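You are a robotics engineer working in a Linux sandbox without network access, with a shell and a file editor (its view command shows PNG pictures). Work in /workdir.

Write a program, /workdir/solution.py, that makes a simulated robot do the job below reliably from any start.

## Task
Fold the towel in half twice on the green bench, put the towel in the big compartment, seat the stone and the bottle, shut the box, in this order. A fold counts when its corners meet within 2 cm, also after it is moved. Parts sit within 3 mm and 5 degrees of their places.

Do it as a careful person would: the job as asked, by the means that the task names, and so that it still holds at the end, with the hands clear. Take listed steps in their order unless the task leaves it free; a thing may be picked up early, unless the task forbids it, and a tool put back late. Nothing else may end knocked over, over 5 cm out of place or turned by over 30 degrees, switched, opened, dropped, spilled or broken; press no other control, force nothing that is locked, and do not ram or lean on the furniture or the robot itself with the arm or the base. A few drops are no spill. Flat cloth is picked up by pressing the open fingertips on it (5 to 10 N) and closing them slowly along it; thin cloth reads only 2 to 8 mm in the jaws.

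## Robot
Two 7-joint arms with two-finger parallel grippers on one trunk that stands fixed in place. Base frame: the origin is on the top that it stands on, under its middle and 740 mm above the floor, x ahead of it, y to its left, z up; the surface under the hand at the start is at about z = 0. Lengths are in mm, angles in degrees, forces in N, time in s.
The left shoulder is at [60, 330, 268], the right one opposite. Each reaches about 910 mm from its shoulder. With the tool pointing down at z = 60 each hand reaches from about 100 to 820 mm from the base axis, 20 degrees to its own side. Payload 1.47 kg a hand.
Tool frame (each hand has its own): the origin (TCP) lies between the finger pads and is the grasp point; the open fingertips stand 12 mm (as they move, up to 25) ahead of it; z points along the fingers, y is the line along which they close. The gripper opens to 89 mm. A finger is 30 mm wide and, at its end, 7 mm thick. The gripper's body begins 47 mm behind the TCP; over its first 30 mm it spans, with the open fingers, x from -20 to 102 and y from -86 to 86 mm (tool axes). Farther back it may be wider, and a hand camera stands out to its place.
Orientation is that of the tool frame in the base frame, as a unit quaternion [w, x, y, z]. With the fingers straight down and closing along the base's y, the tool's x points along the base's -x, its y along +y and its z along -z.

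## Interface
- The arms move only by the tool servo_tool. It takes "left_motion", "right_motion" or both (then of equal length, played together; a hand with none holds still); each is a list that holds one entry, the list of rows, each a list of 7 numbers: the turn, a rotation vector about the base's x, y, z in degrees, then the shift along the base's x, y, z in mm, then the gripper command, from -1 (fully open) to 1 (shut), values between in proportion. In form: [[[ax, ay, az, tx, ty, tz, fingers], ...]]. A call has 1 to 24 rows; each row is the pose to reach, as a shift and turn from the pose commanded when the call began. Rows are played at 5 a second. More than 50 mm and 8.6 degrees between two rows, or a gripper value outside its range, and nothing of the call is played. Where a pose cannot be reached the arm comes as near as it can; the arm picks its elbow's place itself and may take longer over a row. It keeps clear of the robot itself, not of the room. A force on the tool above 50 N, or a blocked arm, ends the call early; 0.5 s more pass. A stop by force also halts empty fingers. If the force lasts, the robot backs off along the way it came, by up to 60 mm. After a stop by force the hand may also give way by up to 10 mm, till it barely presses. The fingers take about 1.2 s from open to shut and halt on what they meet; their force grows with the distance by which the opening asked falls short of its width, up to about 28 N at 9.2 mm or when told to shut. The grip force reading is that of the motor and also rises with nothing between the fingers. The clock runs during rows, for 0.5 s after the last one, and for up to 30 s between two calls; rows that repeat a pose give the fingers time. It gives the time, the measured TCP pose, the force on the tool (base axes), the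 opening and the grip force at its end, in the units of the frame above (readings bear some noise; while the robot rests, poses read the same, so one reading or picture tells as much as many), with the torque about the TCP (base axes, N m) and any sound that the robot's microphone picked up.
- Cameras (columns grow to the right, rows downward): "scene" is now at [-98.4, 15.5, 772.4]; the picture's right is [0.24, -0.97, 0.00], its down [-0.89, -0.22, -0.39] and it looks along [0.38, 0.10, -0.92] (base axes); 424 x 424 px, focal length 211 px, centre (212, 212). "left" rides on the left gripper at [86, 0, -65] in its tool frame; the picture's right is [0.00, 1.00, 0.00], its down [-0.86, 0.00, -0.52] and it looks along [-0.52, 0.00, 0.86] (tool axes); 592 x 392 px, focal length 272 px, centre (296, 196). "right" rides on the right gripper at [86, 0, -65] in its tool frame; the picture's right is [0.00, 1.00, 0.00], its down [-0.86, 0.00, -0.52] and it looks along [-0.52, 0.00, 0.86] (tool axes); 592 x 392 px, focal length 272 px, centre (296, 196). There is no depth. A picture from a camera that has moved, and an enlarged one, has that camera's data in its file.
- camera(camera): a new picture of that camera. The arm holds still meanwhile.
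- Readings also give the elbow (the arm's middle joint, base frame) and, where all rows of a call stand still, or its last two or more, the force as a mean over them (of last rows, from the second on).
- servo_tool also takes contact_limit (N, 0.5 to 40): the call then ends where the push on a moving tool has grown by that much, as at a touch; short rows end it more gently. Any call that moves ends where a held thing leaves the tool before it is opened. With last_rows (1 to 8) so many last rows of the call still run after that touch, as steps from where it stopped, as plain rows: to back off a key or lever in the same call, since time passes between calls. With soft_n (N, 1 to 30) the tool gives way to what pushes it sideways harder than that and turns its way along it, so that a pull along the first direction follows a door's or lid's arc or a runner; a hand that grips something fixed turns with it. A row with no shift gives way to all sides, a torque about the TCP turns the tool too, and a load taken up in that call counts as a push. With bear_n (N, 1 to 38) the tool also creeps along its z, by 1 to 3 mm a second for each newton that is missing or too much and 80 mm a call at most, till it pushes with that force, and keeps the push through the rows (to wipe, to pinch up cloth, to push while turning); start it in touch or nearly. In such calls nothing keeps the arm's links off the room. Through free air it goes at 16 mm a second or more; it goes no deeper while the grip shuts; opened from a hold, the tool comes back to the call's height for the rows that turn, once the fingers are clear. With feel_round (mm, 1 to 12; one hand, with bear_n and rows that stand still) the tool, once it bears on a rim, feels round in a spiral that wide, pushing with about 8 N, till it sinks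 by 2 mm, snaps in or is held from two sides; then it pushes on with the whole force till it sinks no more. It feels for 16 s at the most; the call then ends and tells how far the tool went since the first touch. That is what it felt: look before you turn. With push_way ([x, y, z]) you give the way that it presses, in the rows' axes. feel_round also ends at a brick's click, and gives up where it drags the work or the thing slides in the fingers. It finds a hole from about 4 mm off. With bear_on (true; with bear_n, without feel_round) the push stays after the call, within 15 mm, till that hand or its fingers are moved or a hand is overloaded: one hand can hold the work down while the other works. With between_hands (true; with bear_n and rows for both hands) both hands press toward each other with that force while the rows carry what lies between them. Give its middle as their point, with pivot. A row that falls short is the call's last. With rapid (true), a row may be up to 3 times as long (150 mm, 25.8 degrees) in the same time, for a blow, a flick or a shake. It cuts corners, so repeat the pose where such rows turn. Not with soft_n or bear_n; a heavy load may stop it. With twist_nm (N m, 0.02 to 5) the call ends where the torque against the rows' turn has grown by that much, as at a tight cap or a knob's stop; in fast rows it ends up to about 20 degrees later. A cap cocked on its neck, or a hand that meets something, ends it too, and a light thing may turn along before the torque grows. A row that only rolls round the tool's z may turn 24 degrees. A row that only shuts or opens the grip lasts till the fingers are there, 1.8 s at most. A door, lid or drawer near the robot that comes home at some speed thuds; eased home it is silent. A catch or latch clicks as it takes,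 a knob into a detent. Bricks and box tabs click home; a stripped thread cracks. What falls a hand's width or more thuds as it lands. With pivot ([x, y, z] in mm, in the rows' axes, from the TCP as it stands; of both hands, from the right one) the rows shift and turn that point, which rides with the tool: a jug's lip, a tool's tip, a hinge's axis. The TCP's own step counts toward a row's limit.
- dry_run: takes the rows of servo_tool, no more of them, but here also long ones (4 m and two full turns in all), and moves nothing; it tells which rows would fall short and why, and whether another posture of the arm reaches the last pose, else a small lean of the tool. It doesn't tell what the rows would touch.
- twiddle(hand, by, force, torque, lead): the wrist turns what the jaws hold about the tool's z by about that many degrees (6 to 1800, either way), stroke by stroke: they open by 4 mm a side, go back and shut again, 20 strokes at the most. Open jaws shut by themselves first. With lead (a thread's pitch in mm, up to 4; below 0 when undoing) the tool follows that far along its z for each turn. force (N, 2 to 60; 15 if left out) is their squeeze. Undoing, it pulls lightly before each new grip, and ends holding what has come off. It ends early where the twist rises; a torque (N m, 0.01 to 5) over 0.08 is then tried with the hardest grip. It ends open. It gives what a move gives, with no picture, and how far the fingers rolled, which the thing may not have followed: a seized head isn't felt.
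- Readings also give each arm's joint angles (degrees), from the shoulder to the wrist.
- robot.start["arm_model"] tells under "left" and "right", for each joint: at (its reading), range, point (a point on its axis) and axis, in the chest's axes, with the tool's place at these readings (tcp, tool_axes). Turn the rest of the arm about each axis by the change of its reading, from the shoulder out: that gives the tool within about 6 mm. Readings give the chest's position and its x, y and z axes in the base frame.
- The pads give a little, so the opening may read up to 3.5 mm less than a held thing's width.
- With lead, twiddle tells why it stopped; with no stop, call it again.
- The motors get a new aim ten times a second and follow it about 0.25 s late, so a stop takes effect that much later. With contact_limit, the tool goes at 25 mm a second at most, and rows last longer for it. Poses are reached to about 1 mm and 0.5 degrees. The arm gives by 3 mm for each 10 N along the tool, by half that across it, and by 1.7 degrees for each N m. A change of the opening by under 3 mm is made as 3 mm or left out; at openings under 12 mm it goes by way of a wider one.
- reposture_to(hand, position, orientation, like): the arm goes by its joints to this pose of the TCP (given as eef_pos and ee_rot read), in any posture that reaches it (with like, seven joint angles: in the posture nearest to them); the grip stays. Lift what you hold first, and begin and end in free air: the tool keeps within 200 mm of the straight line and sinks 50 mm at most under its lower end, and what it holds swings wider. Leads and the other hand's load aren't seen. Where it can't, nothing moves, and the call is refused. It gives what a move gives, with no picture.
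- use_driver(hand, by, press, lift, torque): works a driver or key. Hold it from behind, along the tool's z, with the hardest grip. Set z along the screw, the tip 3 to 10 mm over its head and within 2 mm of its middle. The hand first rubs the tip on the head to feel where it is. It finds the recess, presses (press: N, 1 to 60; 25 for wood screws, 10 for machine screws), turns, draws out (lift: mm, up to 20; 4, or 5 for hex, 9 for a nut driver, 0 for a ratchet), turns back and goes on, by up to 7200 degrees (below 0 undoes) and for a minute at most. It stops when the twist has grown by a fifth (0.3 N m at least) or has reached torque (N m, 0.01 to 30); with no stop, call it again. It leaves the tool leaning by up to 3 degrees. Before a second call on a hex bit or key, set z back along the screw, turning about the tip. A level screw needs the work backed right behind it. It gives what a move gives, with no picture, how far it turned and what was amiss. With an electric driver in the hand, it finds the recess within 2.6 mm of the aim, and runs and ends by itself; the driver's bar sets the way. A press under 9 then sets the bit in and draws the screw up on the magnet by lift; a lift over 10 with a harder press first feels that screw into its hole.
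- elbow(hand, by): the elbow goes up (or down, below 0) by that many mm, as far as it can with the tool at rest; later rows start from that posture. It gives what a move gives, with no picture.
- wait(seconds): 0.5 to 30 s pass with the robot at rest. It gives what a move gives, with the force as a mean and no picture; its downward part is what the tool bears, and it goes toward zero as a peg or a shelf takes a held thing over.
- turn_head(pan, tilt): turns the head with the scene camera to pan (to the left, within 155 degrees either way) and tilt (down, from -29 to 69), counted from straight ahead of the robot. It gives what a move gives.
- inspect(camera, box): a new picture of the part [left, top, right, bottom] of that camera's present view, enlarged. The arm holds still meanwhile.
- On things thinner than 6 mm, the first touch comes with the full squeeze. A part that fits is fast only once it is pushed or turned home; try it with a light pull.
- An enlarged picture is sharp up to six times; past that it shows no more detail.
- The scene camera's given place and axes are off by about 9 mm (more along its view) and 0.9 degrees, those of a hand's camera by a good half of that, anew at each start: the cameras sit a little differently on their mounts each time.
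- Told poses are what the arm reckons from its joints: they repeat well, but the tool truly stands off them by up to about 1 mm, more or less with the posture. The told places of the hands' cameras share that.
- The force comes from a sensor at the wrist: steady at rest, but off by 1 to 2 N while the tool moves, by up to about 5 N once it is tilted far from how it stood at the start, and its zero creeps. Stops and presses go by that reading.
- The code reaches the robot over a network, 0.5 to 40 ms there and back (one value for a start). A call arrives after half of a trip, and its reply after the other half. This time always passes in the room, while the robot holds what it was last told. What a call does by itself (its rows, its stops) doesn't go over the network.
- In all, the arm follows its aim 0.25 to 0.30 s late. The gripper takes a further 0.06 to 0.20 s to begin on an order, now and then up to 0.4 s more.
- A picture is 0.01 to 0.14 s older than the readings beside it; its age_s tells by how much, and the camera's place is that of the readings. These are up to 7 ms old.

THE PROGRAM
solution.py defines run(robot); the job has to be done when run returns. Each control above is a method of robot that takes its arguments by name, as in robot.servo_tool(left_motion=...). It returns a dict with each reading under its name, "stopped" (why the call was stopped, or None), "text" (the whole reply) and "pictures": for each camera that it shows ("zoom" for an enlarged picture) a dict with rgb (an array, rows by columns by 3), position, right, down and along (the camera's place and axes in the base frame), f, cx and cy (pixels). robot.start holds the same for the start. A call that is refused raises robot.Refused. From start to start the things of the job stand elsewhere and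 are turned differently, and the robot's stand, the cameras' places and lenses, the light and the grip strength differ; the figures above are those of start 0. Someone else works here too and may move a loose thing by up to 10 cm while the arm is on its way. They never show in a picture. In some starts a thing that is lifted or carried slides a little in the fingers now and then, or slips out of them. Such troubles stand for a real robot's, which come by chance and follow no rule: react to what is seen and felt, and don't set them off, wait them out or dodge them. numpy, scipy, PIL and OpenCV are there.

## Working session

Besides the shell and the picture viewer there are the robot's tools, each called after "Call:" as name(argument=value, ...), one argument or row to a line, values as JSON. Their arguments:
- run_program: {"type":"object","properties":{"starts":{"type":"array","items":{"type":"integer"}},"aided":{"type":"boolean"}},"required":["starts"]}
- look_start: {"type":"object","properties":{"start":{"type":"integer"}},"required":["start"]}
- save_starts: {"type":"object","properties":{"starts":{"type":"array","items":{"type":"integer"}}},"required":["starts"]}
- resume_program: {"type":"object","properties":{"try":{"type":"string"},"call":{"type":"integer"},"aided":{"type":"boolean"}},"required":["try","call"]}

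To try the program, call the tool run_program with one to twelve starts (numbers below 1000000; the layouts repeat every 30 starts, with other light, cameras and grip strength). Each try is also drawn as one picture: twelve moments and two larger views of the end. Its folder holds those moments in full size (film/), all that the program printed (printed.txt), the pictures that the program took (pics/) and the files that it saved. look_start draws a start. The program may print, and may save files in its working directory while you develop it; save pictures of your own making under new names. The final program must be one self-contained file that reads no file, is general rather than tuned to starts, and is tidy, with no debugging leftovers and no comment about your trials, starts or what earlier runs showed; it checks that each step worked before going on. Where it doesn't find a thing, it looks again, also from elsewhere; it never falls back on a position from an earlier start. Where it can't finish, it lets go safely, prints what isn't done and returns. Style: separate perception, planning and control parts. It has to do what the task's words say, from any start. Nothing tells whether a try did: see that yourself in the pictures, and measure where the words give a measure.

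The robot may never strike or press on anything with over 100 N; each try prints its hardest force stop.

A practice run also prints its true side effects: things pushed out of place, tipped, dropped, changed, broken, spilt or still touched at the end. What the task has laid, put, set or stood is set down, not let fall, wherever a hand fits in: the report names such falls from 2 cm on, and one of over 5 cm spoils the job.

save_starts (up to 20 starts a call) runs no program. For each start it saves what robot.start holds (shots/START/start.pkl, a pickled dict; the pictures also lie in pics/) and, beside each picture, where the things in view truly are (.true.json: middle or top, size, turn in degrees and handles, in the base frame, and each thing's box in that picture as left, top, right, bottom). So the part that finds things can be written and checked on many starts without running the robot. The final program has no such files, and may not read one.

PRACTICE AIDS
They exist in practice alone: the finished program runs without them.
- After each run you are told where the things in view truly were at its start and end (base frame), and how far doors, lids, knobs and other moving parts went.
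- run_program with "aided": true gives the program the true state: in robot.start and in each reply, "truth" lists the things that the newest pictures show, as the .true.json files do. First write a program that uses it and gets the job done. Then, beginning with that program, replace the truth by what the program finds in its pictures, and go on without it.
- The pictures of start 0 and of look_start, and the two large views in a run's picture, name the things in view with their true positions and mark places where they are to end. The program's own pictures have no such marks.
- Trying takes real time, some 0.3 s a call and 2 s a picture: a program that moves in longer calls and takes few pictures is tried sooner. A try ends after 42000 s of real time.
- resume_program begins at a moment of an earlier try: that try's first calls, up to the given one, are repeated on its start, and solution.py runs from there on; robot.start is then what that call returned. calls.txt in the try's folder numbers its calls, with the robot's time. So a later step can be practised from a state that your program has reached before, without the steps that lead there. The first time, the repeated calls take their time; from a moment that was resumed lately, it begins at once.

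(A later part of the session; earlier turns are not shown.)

View /workdir/dev/m.png

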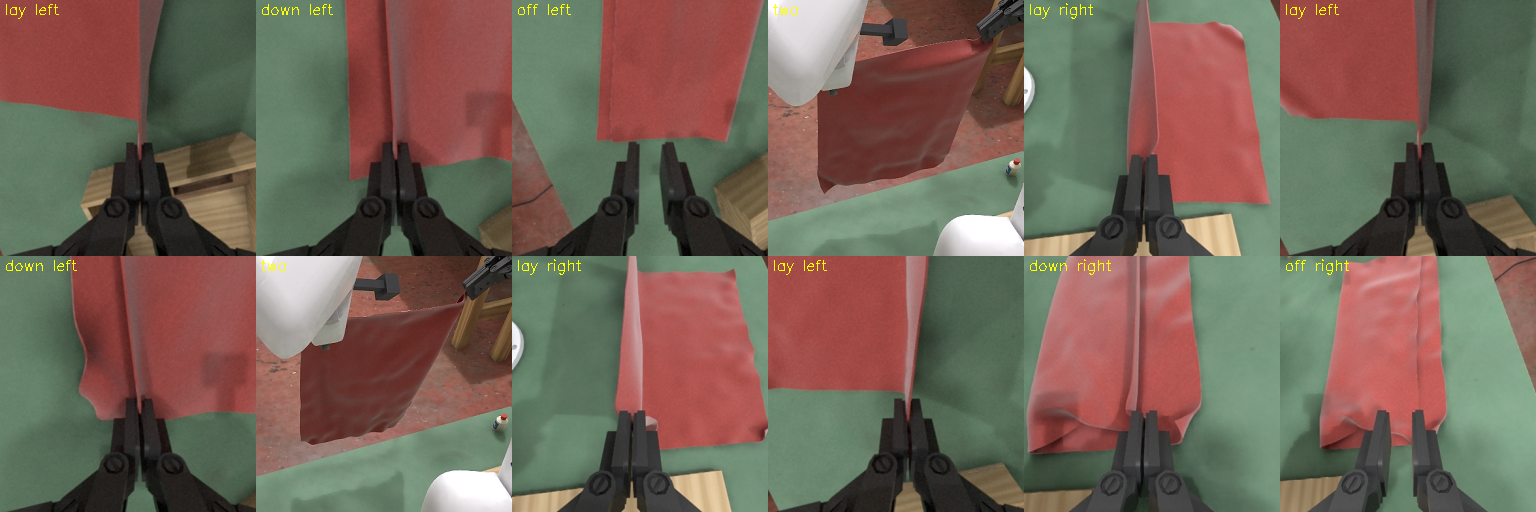

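```bash
cd /workdir && sed -n '183,193p' runs/205_start186/calls.txt | xargs; python3 - <<'EOF'
import sys; sys.path.insert(0,'dev')
from off import *
np.set_printoptions(precision=2,suppress=True)
for n in (180,183,187,192):
    d=pickle.load(open(f'runs/205_start186/v{n}.pkl','rb'))
    for h in HANDS:
        p,a,w=d['tool'][h]; P=Pose(p,a); print(n,h,P.outward([0,0,24.5]).round(1),P.outward([[x,y,24.5] for x in(-15,15) for y in(-7-w/2,7+w/2)])[:,2].round(1),w,upright_posture(h,P).round())
EOF
for r in runs/205_start*; do grep -h "HALVE\|TOWEL halved\|TOWEL down" $r/log.txt | head -3 | sed 's/Jaw(hand=//g; s/side=//g; s/lean=//g; s/TOWEL //; s/top [0-9]* //' | xargs | cut -c1-260; done
```

```text
183 306.8 s camera 184 308.7 s servo_tool 185 310.5 s servo_tool 186 310.5 s inspect 187 310.6 s inspect 188 317.4 s servo_tool 189 318.8 s servo_tool 190 320.4 s servo_tool 191 320.4 s inspect 192 320.5 s inspect 193 322.9 s servo_tool
180 left [281.2 -82.9 104.6] [102.  101.9 107.2 107.1] 2.0 [-60.   2.  -0. 135.  -8.  34.  36.]
180 right [ 280.1 -350.   127.1] [115.6 115.7 138.6 138.6] 1.6 [ -45.  -14.   -0.  154.   33.   82. -153.]
183 left [ 359.  -104.9   84.4] [81.8 81.8 86.9 86.9] 2.0 [-53.  15.  -0. 121. -11.  37.  51.]
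183 right [ 334.4 -371.1  105.5] [ 94.  94. 117. 117.] 1.6 [ -42.   -3.   -0.  147.   40.   75. -151.]
187 left [ 436.9 -116.     6.5] [ 1.3  6.7  6.3 11.6] 2.0 [-42.  44.  -0.  88. -23.  60.  64.]
187 right [ 425.8 -382.1   18.8] [10.7  5.4 32.3 27. ] 1.6 [ -32.   30.   -0.  119.   37.   76. -132.]
192 left [ 458.1 -115.9   65.6] [58.4 67.9 63.3 72.7] 14.0 [-40.  42.  -0.  81. -21.  69.  62.]
192 right [ 447.  -383.6   81.2] [75.2 65.7 96.8 87.3] 14.0 [ -31.   25.   -0.  115.   36.   83. -126.]
[178 303s] HALVE (right, -1, 10.0), left, 1, 50.0)) [440. 352. 180.] 32.09 [202 330s] down [[2,-151,1],[-9,150,1],[14,153,26],[12,-144,26]] 34 306 [207 336s] halved [[6,-152,1],[-32,148,1],[-30,148,3],[5,-153,7]] 6 303
[248 454s] HALVE (left, -1, 50.0), right, 1, 10.0)) [330. 154. 0.] 6.86 [270 479s] down [[2,151,6],[18,147,25],[18,-154,33],[-1,-148,8]] 32 306 [275 483s] halved [[5,151,4],[4,151,8],[-17,-148,8],[-18,-148,7]] 4 299
[173 281s] HALVE (right, -1, 50.0), left, 1, 10.0)) [ 396. -264. 180.] 12.92 [195 305s] down [[-4,-148,1],[-4,153,1],[10,143,30],[16,-150,27]] 34 305 [200 310s] halved [[-27,-147,1],[0,154,1],[4,158,7],[-26,-142,3]] 8 306
[205 380s] HALVE (right, -1, 50.0), left, 1, 10.0)) [ 418. -264. 195.] 20.87 [228 406s] down [[4,151,1],[-3,-152,2],[16,-154,26],[13,144,25]] 31 306 [233 412s] halved [[8,151,1],[-32,-150,1],[-32,-148,3],[5,152,3]] 4 304
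[163 284s] HALVE (right, -1, 50.0), left, 1, 10.0)) [ 440. -220. 180.] 25.13 [187 310s] down [[21,-152,17],[-5,-149,1],[-3,154,1],[12,143,27]] 32 307 [192 320s] halved [[-12,-151,4],[-27,-149,1],[1,154,1],[8,149,17]] 18 305
[197 330s] HALVE (right, -1, 50.0), left, 1, 10.0)) [ 418. -352. 180.] 14.27 [220 356s] down [[2,151,1],[-5,-147,1],[16,-152,25],[13,144,25]] 32 304 [225 362s] halved [[5,152,1],[-26,-147,1],[-24,-147,3],[5,154,3]] 3 302
[150 253s] HALVE (right, -1, 50.0), left, 1, 10.0)) [ 418. -330. 180.] 16.66 [172 278s] down [[-12,150,1],[0,-151,1],[16,-154,32],[12,143,28]] 37 307 [177 282s] halved [[-12,150,1],[0,-152,1],[-3,-153,3],[-22,147,1]] 10 303

[154 276s] HALVE (right, -1, 10.0), left, 1, 50.0)) [440. 220. 180.] 23.02 [177 302s] down [[3,-150,1],[-7,149,1],[14,153,28],[13,-145,27]] 34 304 [182 307s] halved [[4,-150,1],[-17,147,1],[-15,147,3],[2,-153,3]] 4 301
[165 275s] HALVE (right, -1, 50.0), left, 1, 10.0)) [ 396. -220. 195.] 13.56 [189 302s] down [[-15,149,1],[-2,-149,2],[18,-155,22],[12,143,27]] 37 306 [194 308s] halved [[-10,153,1],[-26,-149,2],[-22,-152,2],[-18,150,1]] 9 305

[428 770s] HALVE (left, -1, 50.0), right, 1, 10.0)) [352. 154. 0.] 7.5 [466 815s] down [[1,147,3],[18,149,24],[23,-152,28],[4,-140,10]] 29 301 [471 821s] halved [[1,147,1],[8,153,14],[-2,-145,13],[0,-145,10]] 16 298
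```

```bash
cd /workdir; wc -l src/*.py; ls runs | tail -20
```

```text
   258 src/a_head.py
   105 src/b_view.py
   308 src/c_edges.py
   203 src/d_towel.py
   142 src/e_arm.py
    99 src/f_route.py
   165 src/g_parts.py
   761 src/g_strokes.py
   426 src/h_control.py
   223 src/i_parts.py
   123 src/i_unfurl.py
   362 src/j_folder.py
    34 src/k_job.py
  3209 total
197_start9
198_start1
199_start1
200_start1
201_start1
202_start1
203_start1
204_start1
205_start180
205_start181
205_start182
205_start185
205_start186
205_start188
205_start190
205_start191
205_start193
205_start195
205_start196
205_start197
```

```bash
cd /workdir; cat src/j_folder.py
```

```text
class Folder:
    """Handles the towel. `stroke` is the last one that laid it down, at the frame `station`; that is None once its folds are spoilt."""

    FOUR_LAYERS, TIP_REACHES = (3.65, 8.0), np.array([(14.5, 14.5), (18.5, 9.0), (9.0, 18.5)])
    ALL_LAYERS = {"flip": 1.7, "stow": 3.4}

    def __init__(self, place, packer):
        self.place, self.arms, self.eyes, self.packer = place, place.arms, place.eyes, packer
        self.planner = StrokePlanner(place.room, place.things["box"], place.edges)
        self.stance = self.state = self.stroke = self.station = self.middle = None
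        self.failed_bites, self.shifts_made, self.spreads_made = [], 0, 0

    @property
    def hands(self):
        return [jaw.hand for jaw in self.stance]

    @property
    def joints(self):
        return {hand: self.arms.joints(hand) for hand in self.hands}

    @property
    def holding(self):
        return [self.arms.holds_cloth(hand) for hand in self.hands]

    @property
    def loose(self):
        return {name: thing.prism for name, thing in self.place.things.items() if name in SEATS}

    def _check_grip(self):
        if not all(self.holding):
            raise Trouble("the towel is not in the fingers")

    def _see(self, hand):
        return Towel([self.eyes.look(hand)], self.place.bench)

    def _play(self, states, openings=None, **options):
        openings = [self.arms.opening[self.hands[0]]] * len(states) if openings is None else openings
        paths = {jaw.hand: [jaw.pose(state[index], max(opening, 3.0)) for state, opening in zip(states, openings)]
                 for index, jaw in enumerate(self.stance)}
        touched = self.arms.play(paths, dict.fromkeys(paths, openings), lenient=True, **options)
        self.state = states[-1].copy()
        return touched

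    def _glide(self, states, step, settle=0, **options):
        return self._play([*glide([self.state, *states], step), *[states[-1]] * settle], **options)

    def _at_height(self, height):
        return np.c_[self.state[:, :3], np.full(len(self.state), height), self.state[:, 4]]

    def _tip_height(self):
        return self.arms.pose(self.hands[0]).outward([0, 0, tip_length(0.0)])[2]

    def _choose(self, holds):
        """The best course for one of the holds, with the loose things taken out of its way."""
        place = self.place
        spots = self.failed_bites + [prism.centre for prism in self.loose.values() if place.towel.covers(prism)] * 3
        wary = [replace(hold, cost=hold.cost + 25 * sum(norm(bite[:2] - spot) < 35 for bite in hold.bites for spot in spots))
                for hold in holds]
        for course in self.planner.courses(wary, place.towel, self.loose, self.shifts_made):
            approaches = [plan_approach(part, place.room.without(*SEATS)) for part in (course, course.sequel)[:1 + course.ends_at_berth]]
            if all(approach is not None for approach in approaches):
                stuck = (name for name in reversed(SEATS) if not self.packer.clear(name, partial(course.leeway, place.towel)))
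                return self._choose(holds) if any(map(self.planner.shun, stuck)) else (course, approaches)
        raise Trouble("the hands do not get at the towel")

    def _laid(self, stroke, station):
        self.stroke, self.station, self.middle, self.shifts_made = stroke, station, stroke.middle(station), 0
        self.spreads_made = self.spreads_made + 1 if stroke is SPREAD else 0

    def _feel(self, frame, floor):
        """Pats a spot with the shut fingertips. Returns how far over the height `floor` they come to rest."""
        over = PAT.state(frame[None], 0.0, floor + 24.0)
        height = max(self.state[0, 3], over[0, 3])
        self._glide([self._at_height(height), PAT.state(frame[None], 0.0, height), over], 20.0, settle=2)
        self._glide([self._at_height(floor + 4.0)], 6.0, contact_limit=4.0)
        self._play([self._at_height(self._tip_height())] * 7, bear_n=PAT.force)
        felt = self._tip_height() - floor
        note("FEEL", floor, felt); _S["feel"] = felt
        self._glide([over], 20.0)
        return felt

    def _find_stack(self, stroke, guess, floor):
        """Looks at the four tips from over the cloth. Returns the frame of the twice folded towel."""
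        self._glide([PAT.state(placed(guess, 12.0, 75.0 * stroke.side * (self.stance[0].side != stroke.side))[None], 0.0, 95.0)], 30.0)
        self._play([self.state], [0.0])
        towel = Towel([self.eyes.look(self.hands[0])], self.place.bench, floor + 3.0, "box" if floor else "bench")
        peek2("loosed", self); tw("loosed", guess)
        return placed(towel.square_corner(*stroke.tips(towel.aligned(guess))), 0.0, 0.0, -45 * stroke.side)

    def _tips_meet(self, stroke, stack, floor):
        """Feels whether all four layers reach to the corner of the twice folded towel."""
        spots = (placed(stack, ahead - 7.0, stroke.side * (aside - 15.0)) for ahead, aside in self.TIP_REACHES)
        tw("tips", stack)
        meet = any(self.FOUR_LAYERS[0] < self._feel(spot, floor) < self.FOUR_LAYERS[1] for spot in spots)
        self._glide([self._at_height(90.0)], 20.0)
        hfelt(stack)
        return meet

    def _aim_pinch(self, course):
        """Looks at the corner from just over it. Returns the frames for the pinch."""
        bite, way = course.carry[0][0, :3], course.stroke.side
        tip = placed(bite, -PINCH_ROOM, -way * PINCH_INSET, 45 * way)
        corner = self._see(self.hands[0]).corner_near(tip[:2], tip[2], 15.0, 0.1)
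        if corner is None:
            raise Trouble("the towel is not where it was")
        frame = next(hold.bites[0] for hold in pinching_holds(corner.frame, corner.spread) if hold.stroke == course.stroke)
        tw(f"pinch {corner.point - tip[:2]} {corner.spread:.0f} {wrap(frame[2] - bite[2]):.0f}", frame)
        return np.r_[frame[:2], bite[2] + wrap(frame[2] - bite[2])][None]

    def _take_stance(self, jaw, state):
        self.stance, self.state = (jaw,), state
        self.arms.move({jaw.hand: jaw.pose(state[0], max(self.arms.opening[jaw.hand], 3.0))}, step=20.0, settle=1)

    def _arrive(self, course, approach):
        """Brings the open jaw over the start of a course."""
        place, (jaw,) = self.place, course.stance
        place.rest(other(jaw.hand))
        place.rise(jaw.hand)
        self.arms.grip({jaw.hand: course.stroke.opening})
        place.go(jaw.hand, approach)
        self._take_stance(jaw, course.carry[0] + [0, 0, 0, 75.0, 0])

    def _take_hold(self, course):
        """Presses the fingertips on the cloth and, unless it is only to slide, rubs it up between them."""
        rub, (jaw,) = RUBS[course.stroke.kind], course.stance
        frames = self._aim_pinch(course) if course.stroke.kind == "pinch" else course.carry[0][:, :3]
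        if not self.place.towel.is_seen_by(self.eyes.look(jaw.hand)):
            raise Trouble("the towel is not where it was")
        self._glide([rub.state(frames, rub.first, 44.0)], 20.0, settle=3)
        self._glide([rub.state(frames, rub.first)], 6.0, contact_limit=6.0)
        if (self.arms.pose(jaw.hand).point - jaw.pose(self.state[0], rub.first).point)[2] > 14:
            raise Trouble("the fingers met something under the towel")
        if not self.place.towel.is_seen_by(self.eyes.look(jaw.hand)):
            raise Trouble("the towel is not where it was")
        if course.stroke is not SHIFT:
            self._play([rub.state(frames, opening) for opening in rub.openings], rub.openings, bear_n=rub.force)
            self._play([self.state] * 3)
            self._check_grip()
            if self.arms.width(jaw.hand) > 20:
                raise Trouble("the fingers hold more than cloth")

    def _slide(self, course):
        """Slides the towel over the bench."""
        start, pressing = course.carry[0][0, :3], {"bear_n": RUBS["shift"].force, "push_way": [0.0, 0.0, -1.0]}
        self._play([self._at_height(2.0)] * 3, **pressing)
        self._glide(course.lay, 12.0, settle=2, **pressing)
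        hslide(self, 7.5)
        self._glide([self._at_height(80.0)], 20.0)
        self.middle = moved(np.r_[self.place.towel.prism.centre, 0.0], start, course.station)[:2]
        self.station = None if self.station is None else moved(self.station, start, course.station)
        self.shifts_made += 1

    def _scoop(self, course):
        """Reaches under the hem that stands out over the bench's edge, raises it and shuts the jaw on it."""
        shut, openings = course.carry[0], np.r_[np.linspace(FULL_OPENING, 0.0, 9), 0.0, 0.0]
        peek2("pushed", self); tw("pushed", placed(shut[0], -SCOOP_DEPTH, -course.stroke.offsets[0]))
        self._glide([scooping_state(shut, FULL_OPENING, 40.0, -15.0)], 20.0, settle=3)
        if not self._glide([scooping_state(shut, FULL_OPENING, *key) for key in SCOOP_WAYS[course.stroke.kind]], 10.0, contact_limit=7.0):
            peek2("raised", self)
            self._play([scooping_state(shut, opening) for opening in openings], openings)
            self._play([self.state] * 2)
            peek2("bitten", self); tw(f"bitten {self.arms.width(self.hands[0])}", placed(shut[0], -SCOOP_DEPTH, -course.stroke.offsets[0]))
            if self.arms.width(self.hands[0]) > self.ALL_LAYERS[course.stroke.kind]:
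                return
            self._play([scooping_state(shut, opening) for opening in openings[::-1]], openings[::-1])
        self._glide([scooping_state(shut, FULL_OPENING, 40.0, down) for down in (20, -40)], 10.0)
        raise Trouble("the hem of the towel was not scooped up whole")

    def _release(self, stroke):
        """Opens the jaws, rising so that a tilted one does not dig in, draws them off the hem and lifts them."""
        (opening, back, away), parts = stroke.release, np.r_[np.linspace(0, 1, 9)[1:], 1.0]
        step = np.c_[placed(self.state, -back) - self.state[:, :3], opening / 2 * np.abs(np.sin(np.radians(self.state[:, 4]))), [0.0]]
        self._play([self.state + part * step for part in parts], opening * parts)
        self._glide([np.c_[placed(self.state, back - away), self.state[:, 3:] + (2.0, 0.0)]], 6.0)
        self._glide([self._at_height(85.0)], 15.0)

    def _lift(self, course):
        self.station = None
        self._glide(course.carry[1:], 22.0 if course.stroke.scooped else 32.0, settle=2)
        self._check_grip()

    def _spread(self, course):
        """Draws the hanging towel out over the bench."""
        self._glide(course.lay, 20.0, settle=1)
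        self._check_grip()
        self._release(SPREAD)
        self._laid(SPREAD, course.station)

    def _aim_halving(self, station):
        """The station that suits the corners on the bench, or None unless the hands' cameras show both lying flat."""
        sights = [self._see(hand) for hand in self.hands]
        corners = [next(filter(None, (towel.corner_near(tips[:2], tips[2], 80.0, 0.4) for towel in towels)), None)
                   for tips, towels in zip(HALVE.tips(station), (sights, sights[::-1]))]
        note("resting", [c and (Rect(station[:2], station[2], (0, 0)).inward(c.point), round(c.spread), round(c.merit, 2)) for c in corners]); tw("resting", station)
        if None in corners or abs(norm(corners[0].point - corners[1].point) - TOWEL_SIDE) > 12:
            return None
        left, right = (corner.point for corner in corners)
        return np.r_[(left + right) / 2, station[2] + wrap(heading(left_of(right - left)) - station[2])]

    def _stretch(self):
        """Moves the hands apart till the hem between them is taut. Returns how far apart they are then."""
        apart, tensions = at_height(unit(self.state[:, :2] - self.state[::-1, :2]), 0.0), []
        for _ in range(16):
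            self._play([self.state + np.c_[1.25 * apart, np.zeros((2, 2))]] * 3)
            tensions.append(-np.mean([self.arms.force(hand) @ way for hand, way in zip(self.hands, apart)]))
            if tensions[-1] - min(tensions[-4:]) > 1.0:
                break
        note("SPAN", norm(self.state[0, :2] - self.state[1, :2]), np.round(tensions, 1))
        return norm(self.state[0, :2] - self.state[1, :2]) - 2.0

    def _spread_from_air(self, hand, top):
        """Draws out on the bench a towel that hangs from a hand near `top`."""
        course = self.planner.spreading(hand, top, self.loose)
        if course is None:
            raise Trouble("there is no room to lay the towel down")
        self.place.steer(hand, course.stance[0].pose(course.carry[0][0]))
        self.stance, self.state = course.stance, course.carry[0]
        self._lift(course)
        self._spread(course)

    def _unfurl(self, pinch):
        """Gets two corners of the pinched towel into the hands and halves it, or else lays it down again."""
        unfurler = Unfurler(self.place, pinch.meeting)
        try:
            depth = unfurler.unfurl()
        except Trouble:
            return self._spread_from_air(unfurler.give_up(), pinch.meeting.top)
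        return self._halve(pinch.sequel, pinch.meeting.runner, depth)

    def _halve(self, course, runner, depth):
        """Lays the lower half on the bench and the held corners on its corners."""
        stash(self, course, depth)
        self.stance, self.state = course.stance, course.carry[0]
        self.arms.move({jaw.hand: jaw.pose(state) for jaw, state in zip(self.stance, self.state)}, step=20.0, settle=2, lenient=True)
        inset = TOWEL_SIDE - HOLDER_GRIP[1] - self._stretch()
        grips = [(depth, inset) if hand == runner else HOLDER_GRIP for hand in self.hands]
        states = halving_states(course, course.station, grips)
        self._glide([spanned(state, norm(states[0][0, :2] - states[0][1, :2])) for state in course.carry[1:-1]] + states[:1], 28.0, settle=5)
        peek2("hang", self)
        for tries_left in (2, 1, 0):
            self._glide(states[1:SIGHTING + 1], 22.0, settle=1)
            self._check_grip()
            peek2("lay", self)
            station = self._aim_halving(course.station)
            if station is not None or not tries_left:
                break
            self._glide([states[2], states[1] + [0, 0, 0, 40, 0]], 28.0, settle=5)
        station = course.station if station is None else station
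        for key, step in ((5, 18.0), (6, 16.0), (7, 10.0)):
            self._glide([halving_states(course, station, grips)[key]], step, settle=1)
            self._check_grip()
            better = self._aim_halving(station) if key == 5 else None
            station = station if better is None else better
        peek2("down", self); tw("down", station)
        self._play([self.state] * 4, [5.0, 10.0, 14.0, 14.0])
        self._glide([np.c_[placed(self.state, -22.0), self.state[:, 3:] + (2.0, 0.0)]], 6.0)
        self._glide([self._at_height(70.0)], 15.0)
        peek2("off", self); tw("halved", station)
        self._laid(HALVE, station)

    def _flip(self, course):
        """Lays the held end on the other one and checks both folds."""
        stroke, (jaw,), stowing = course.stroke, course.stance, STOWS[-course.stroke.side]
        station = placed(np.r_[self._see(jaw.hand).square_corner(*stroke.tips(course.station))[:2], course.station[2]], -stroke.length)
        guess = placed(station, stroke.length, 0.0, 180.0)
        peek2("carried", self); tw(f"carried {station - course.station}", guess)
        self._glide([state + np.r_[station - course.station, 0, 0] for state in course.lay], 14.0, settle=1)
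        self._check_grip()
        peek2("landed", self); tw("landed", guess)
        self._release(stroke)
        self._laid(stroke, station)
        self._take_stance(Jaw(jaw.hand, -jaw.side), PAT.state(placed(guess, 12.0)[None], 0.0, 95.0))
        stack = self._find_stack(stowing, guess, 0.0)
        bare = max((placed(stack, ahead, aside * stowing.side) for ahead, aside in ((-16, 0), (-16, 30), (10, -26), (35, -26))),
                   key=lambda frame: min(self.planner.room.clearance(frame[:2]), 30.0))
        if not self._tips_meet(stowing, stack, self._feel(bare, 0.0)):
            self.station = None

    def _stow(self, course):
        """Lays the folded towel in the box and checks its corners."""
        stroke, station, (jaw,) = course.stroke, course.station, course.stance
        peek2("carried", self); tw("carried", self.state[0])
        self._glide(course.lay, 16.0, settle=1)
        peek2("landed", self); tw("landed", station)
        self._release(stroke)
        self._laid(stroke, station)
        if np.isfinite(self.planner.feeling(jaw, station[None], stroke.side)):
            self._take_stance(replace(jaw, lean=0.0), PAT.state(placed(station, 12.0)[None], 0.0, 95.0))
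            stack, ledge = self._find_stack(stroke, station, BOX_FLOOR), placed(station, 12.0, -29.5 * stroke.side)
            top = self.planner.box.height if self.planner.box.distance(ledge) > -BOX_WALL else INSERT_TOP
            if norm(stack - station) > 45 or not self._tips_meet(stroke, stack, BOX_FLOOR + self._feel(ledge, top)):
                self.station = None

    def let_go(self):
        """Opens the fingers close over whatever is under them and takes the hands up."""
        arms = self.arms
        if not self.stance:
            return
        hands, self.stance = [hand for hand in HANDS if hand in self.hands or arms.holds_cloth(hand)], None
        for hand in hands:
            if arms.holds_cloth(hand) and arms.aim[hand].point[2] > 60:
                with contextlib.suppress(Trouble):
                    arms.move({hand: arms.aim[hand].at(50.0)}, step=10.0, lenient=True, contact_limit=6.0)
        if min(arms.opening[hand] for hand in hands) < 30:
            arms.grip(dict.fromkeys(hands, 56.0), rows=4)
        middle = np.mean([arms.aim[hand].point for hand in hands], axis=0)
        with contextlib.suppress(Trouble):
            arms.move({hand: arms.aim[hand].shifted(max(100 - middle[2], 1.0) * UP) for hand in hands}, step=20.0, lenient=True)
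            arms.move({hand: arms.aim[hand].shifted(25 * UP + 20 * unit(arms.aim[hand].point - middle)) for hand in hands}, lenient=True)

    @property
    def stowed(self):
        return self.station is not None and self.stroke.kind == "stow"

    def check_inside(self):
        """Looks whether all of the towel lies in the compartment."""
        place = self.place
        compartment = compartment_of(place.measure("box"))
        towel = Towel([place.look_at(at_height(compartment.centre, 20.0))], place.bench, BOX_FLOOR + 5.0)
        note("INSIDE", compartment.distance(towel.outline).max(), towel.area)
        if compartment.distance(towel.outline).max() > 10:
            self.station = None

    def find_holds(self):
        """Looks at the towel. Returns the holds that take it further: to the next fold if the last one is good."""
        place, kind = self.place, self.stroke and self.stroke.kind
        near, self.middle = self.middle, None
        towel = place.find_towel(near)
        if towel.overlaps(place.things["box"].prism):
            place.look_round(place.things["box"])
            self.planner = StrokePlanner(place.room, place.things["box"], place.edges)
            return plucking_holds(towel)
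        with contextlib.suppress(Trouble):
            if self.station is not None and kind in ("halve", "flip"):
                return folded_holds(towel, self.stroke, self.station)
        return plucking_holds(towel) if kind == "flip" else unfolding_holds(towel, self.spreads_made)

    def make(self, holds):
        """Makes the stroke of the best of these holds, or slides the towel to where it can be made."""
        course, approaches = self._choose(holds)
        note("COURSE", course.stroke.kind, course.stance, course.cost, course.carry[0][:, :3].round().tolist(), course.station)
        if course.ends_at_berth:
            brink = course.sequel.brink
            course = course.fitted_to(edge_near(self.place.look_at(at_height(brink, 0.0), 300.0), brink))
            hedge(course.sequel, brink)
        self.failed_bites += list(course.carry[0][:, :2])
        try:
            self._arrive(course, approaches[0])
            self._take_hold(course)
            if course.stroke is SHIFT:
                self._slide(course)
                if course := course.sequel:
                    self._arrive(course, approaches[1])
                    self._scoop(course)
            if course:
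                self._lift(course)
                {"pinch": self._unfurl, "flip": self._flip, "stow": self._stow, "spread": self._spread}[course.stroke.kind](course)
            self.failed_bites = []
        finally:
            self.let_go()
```

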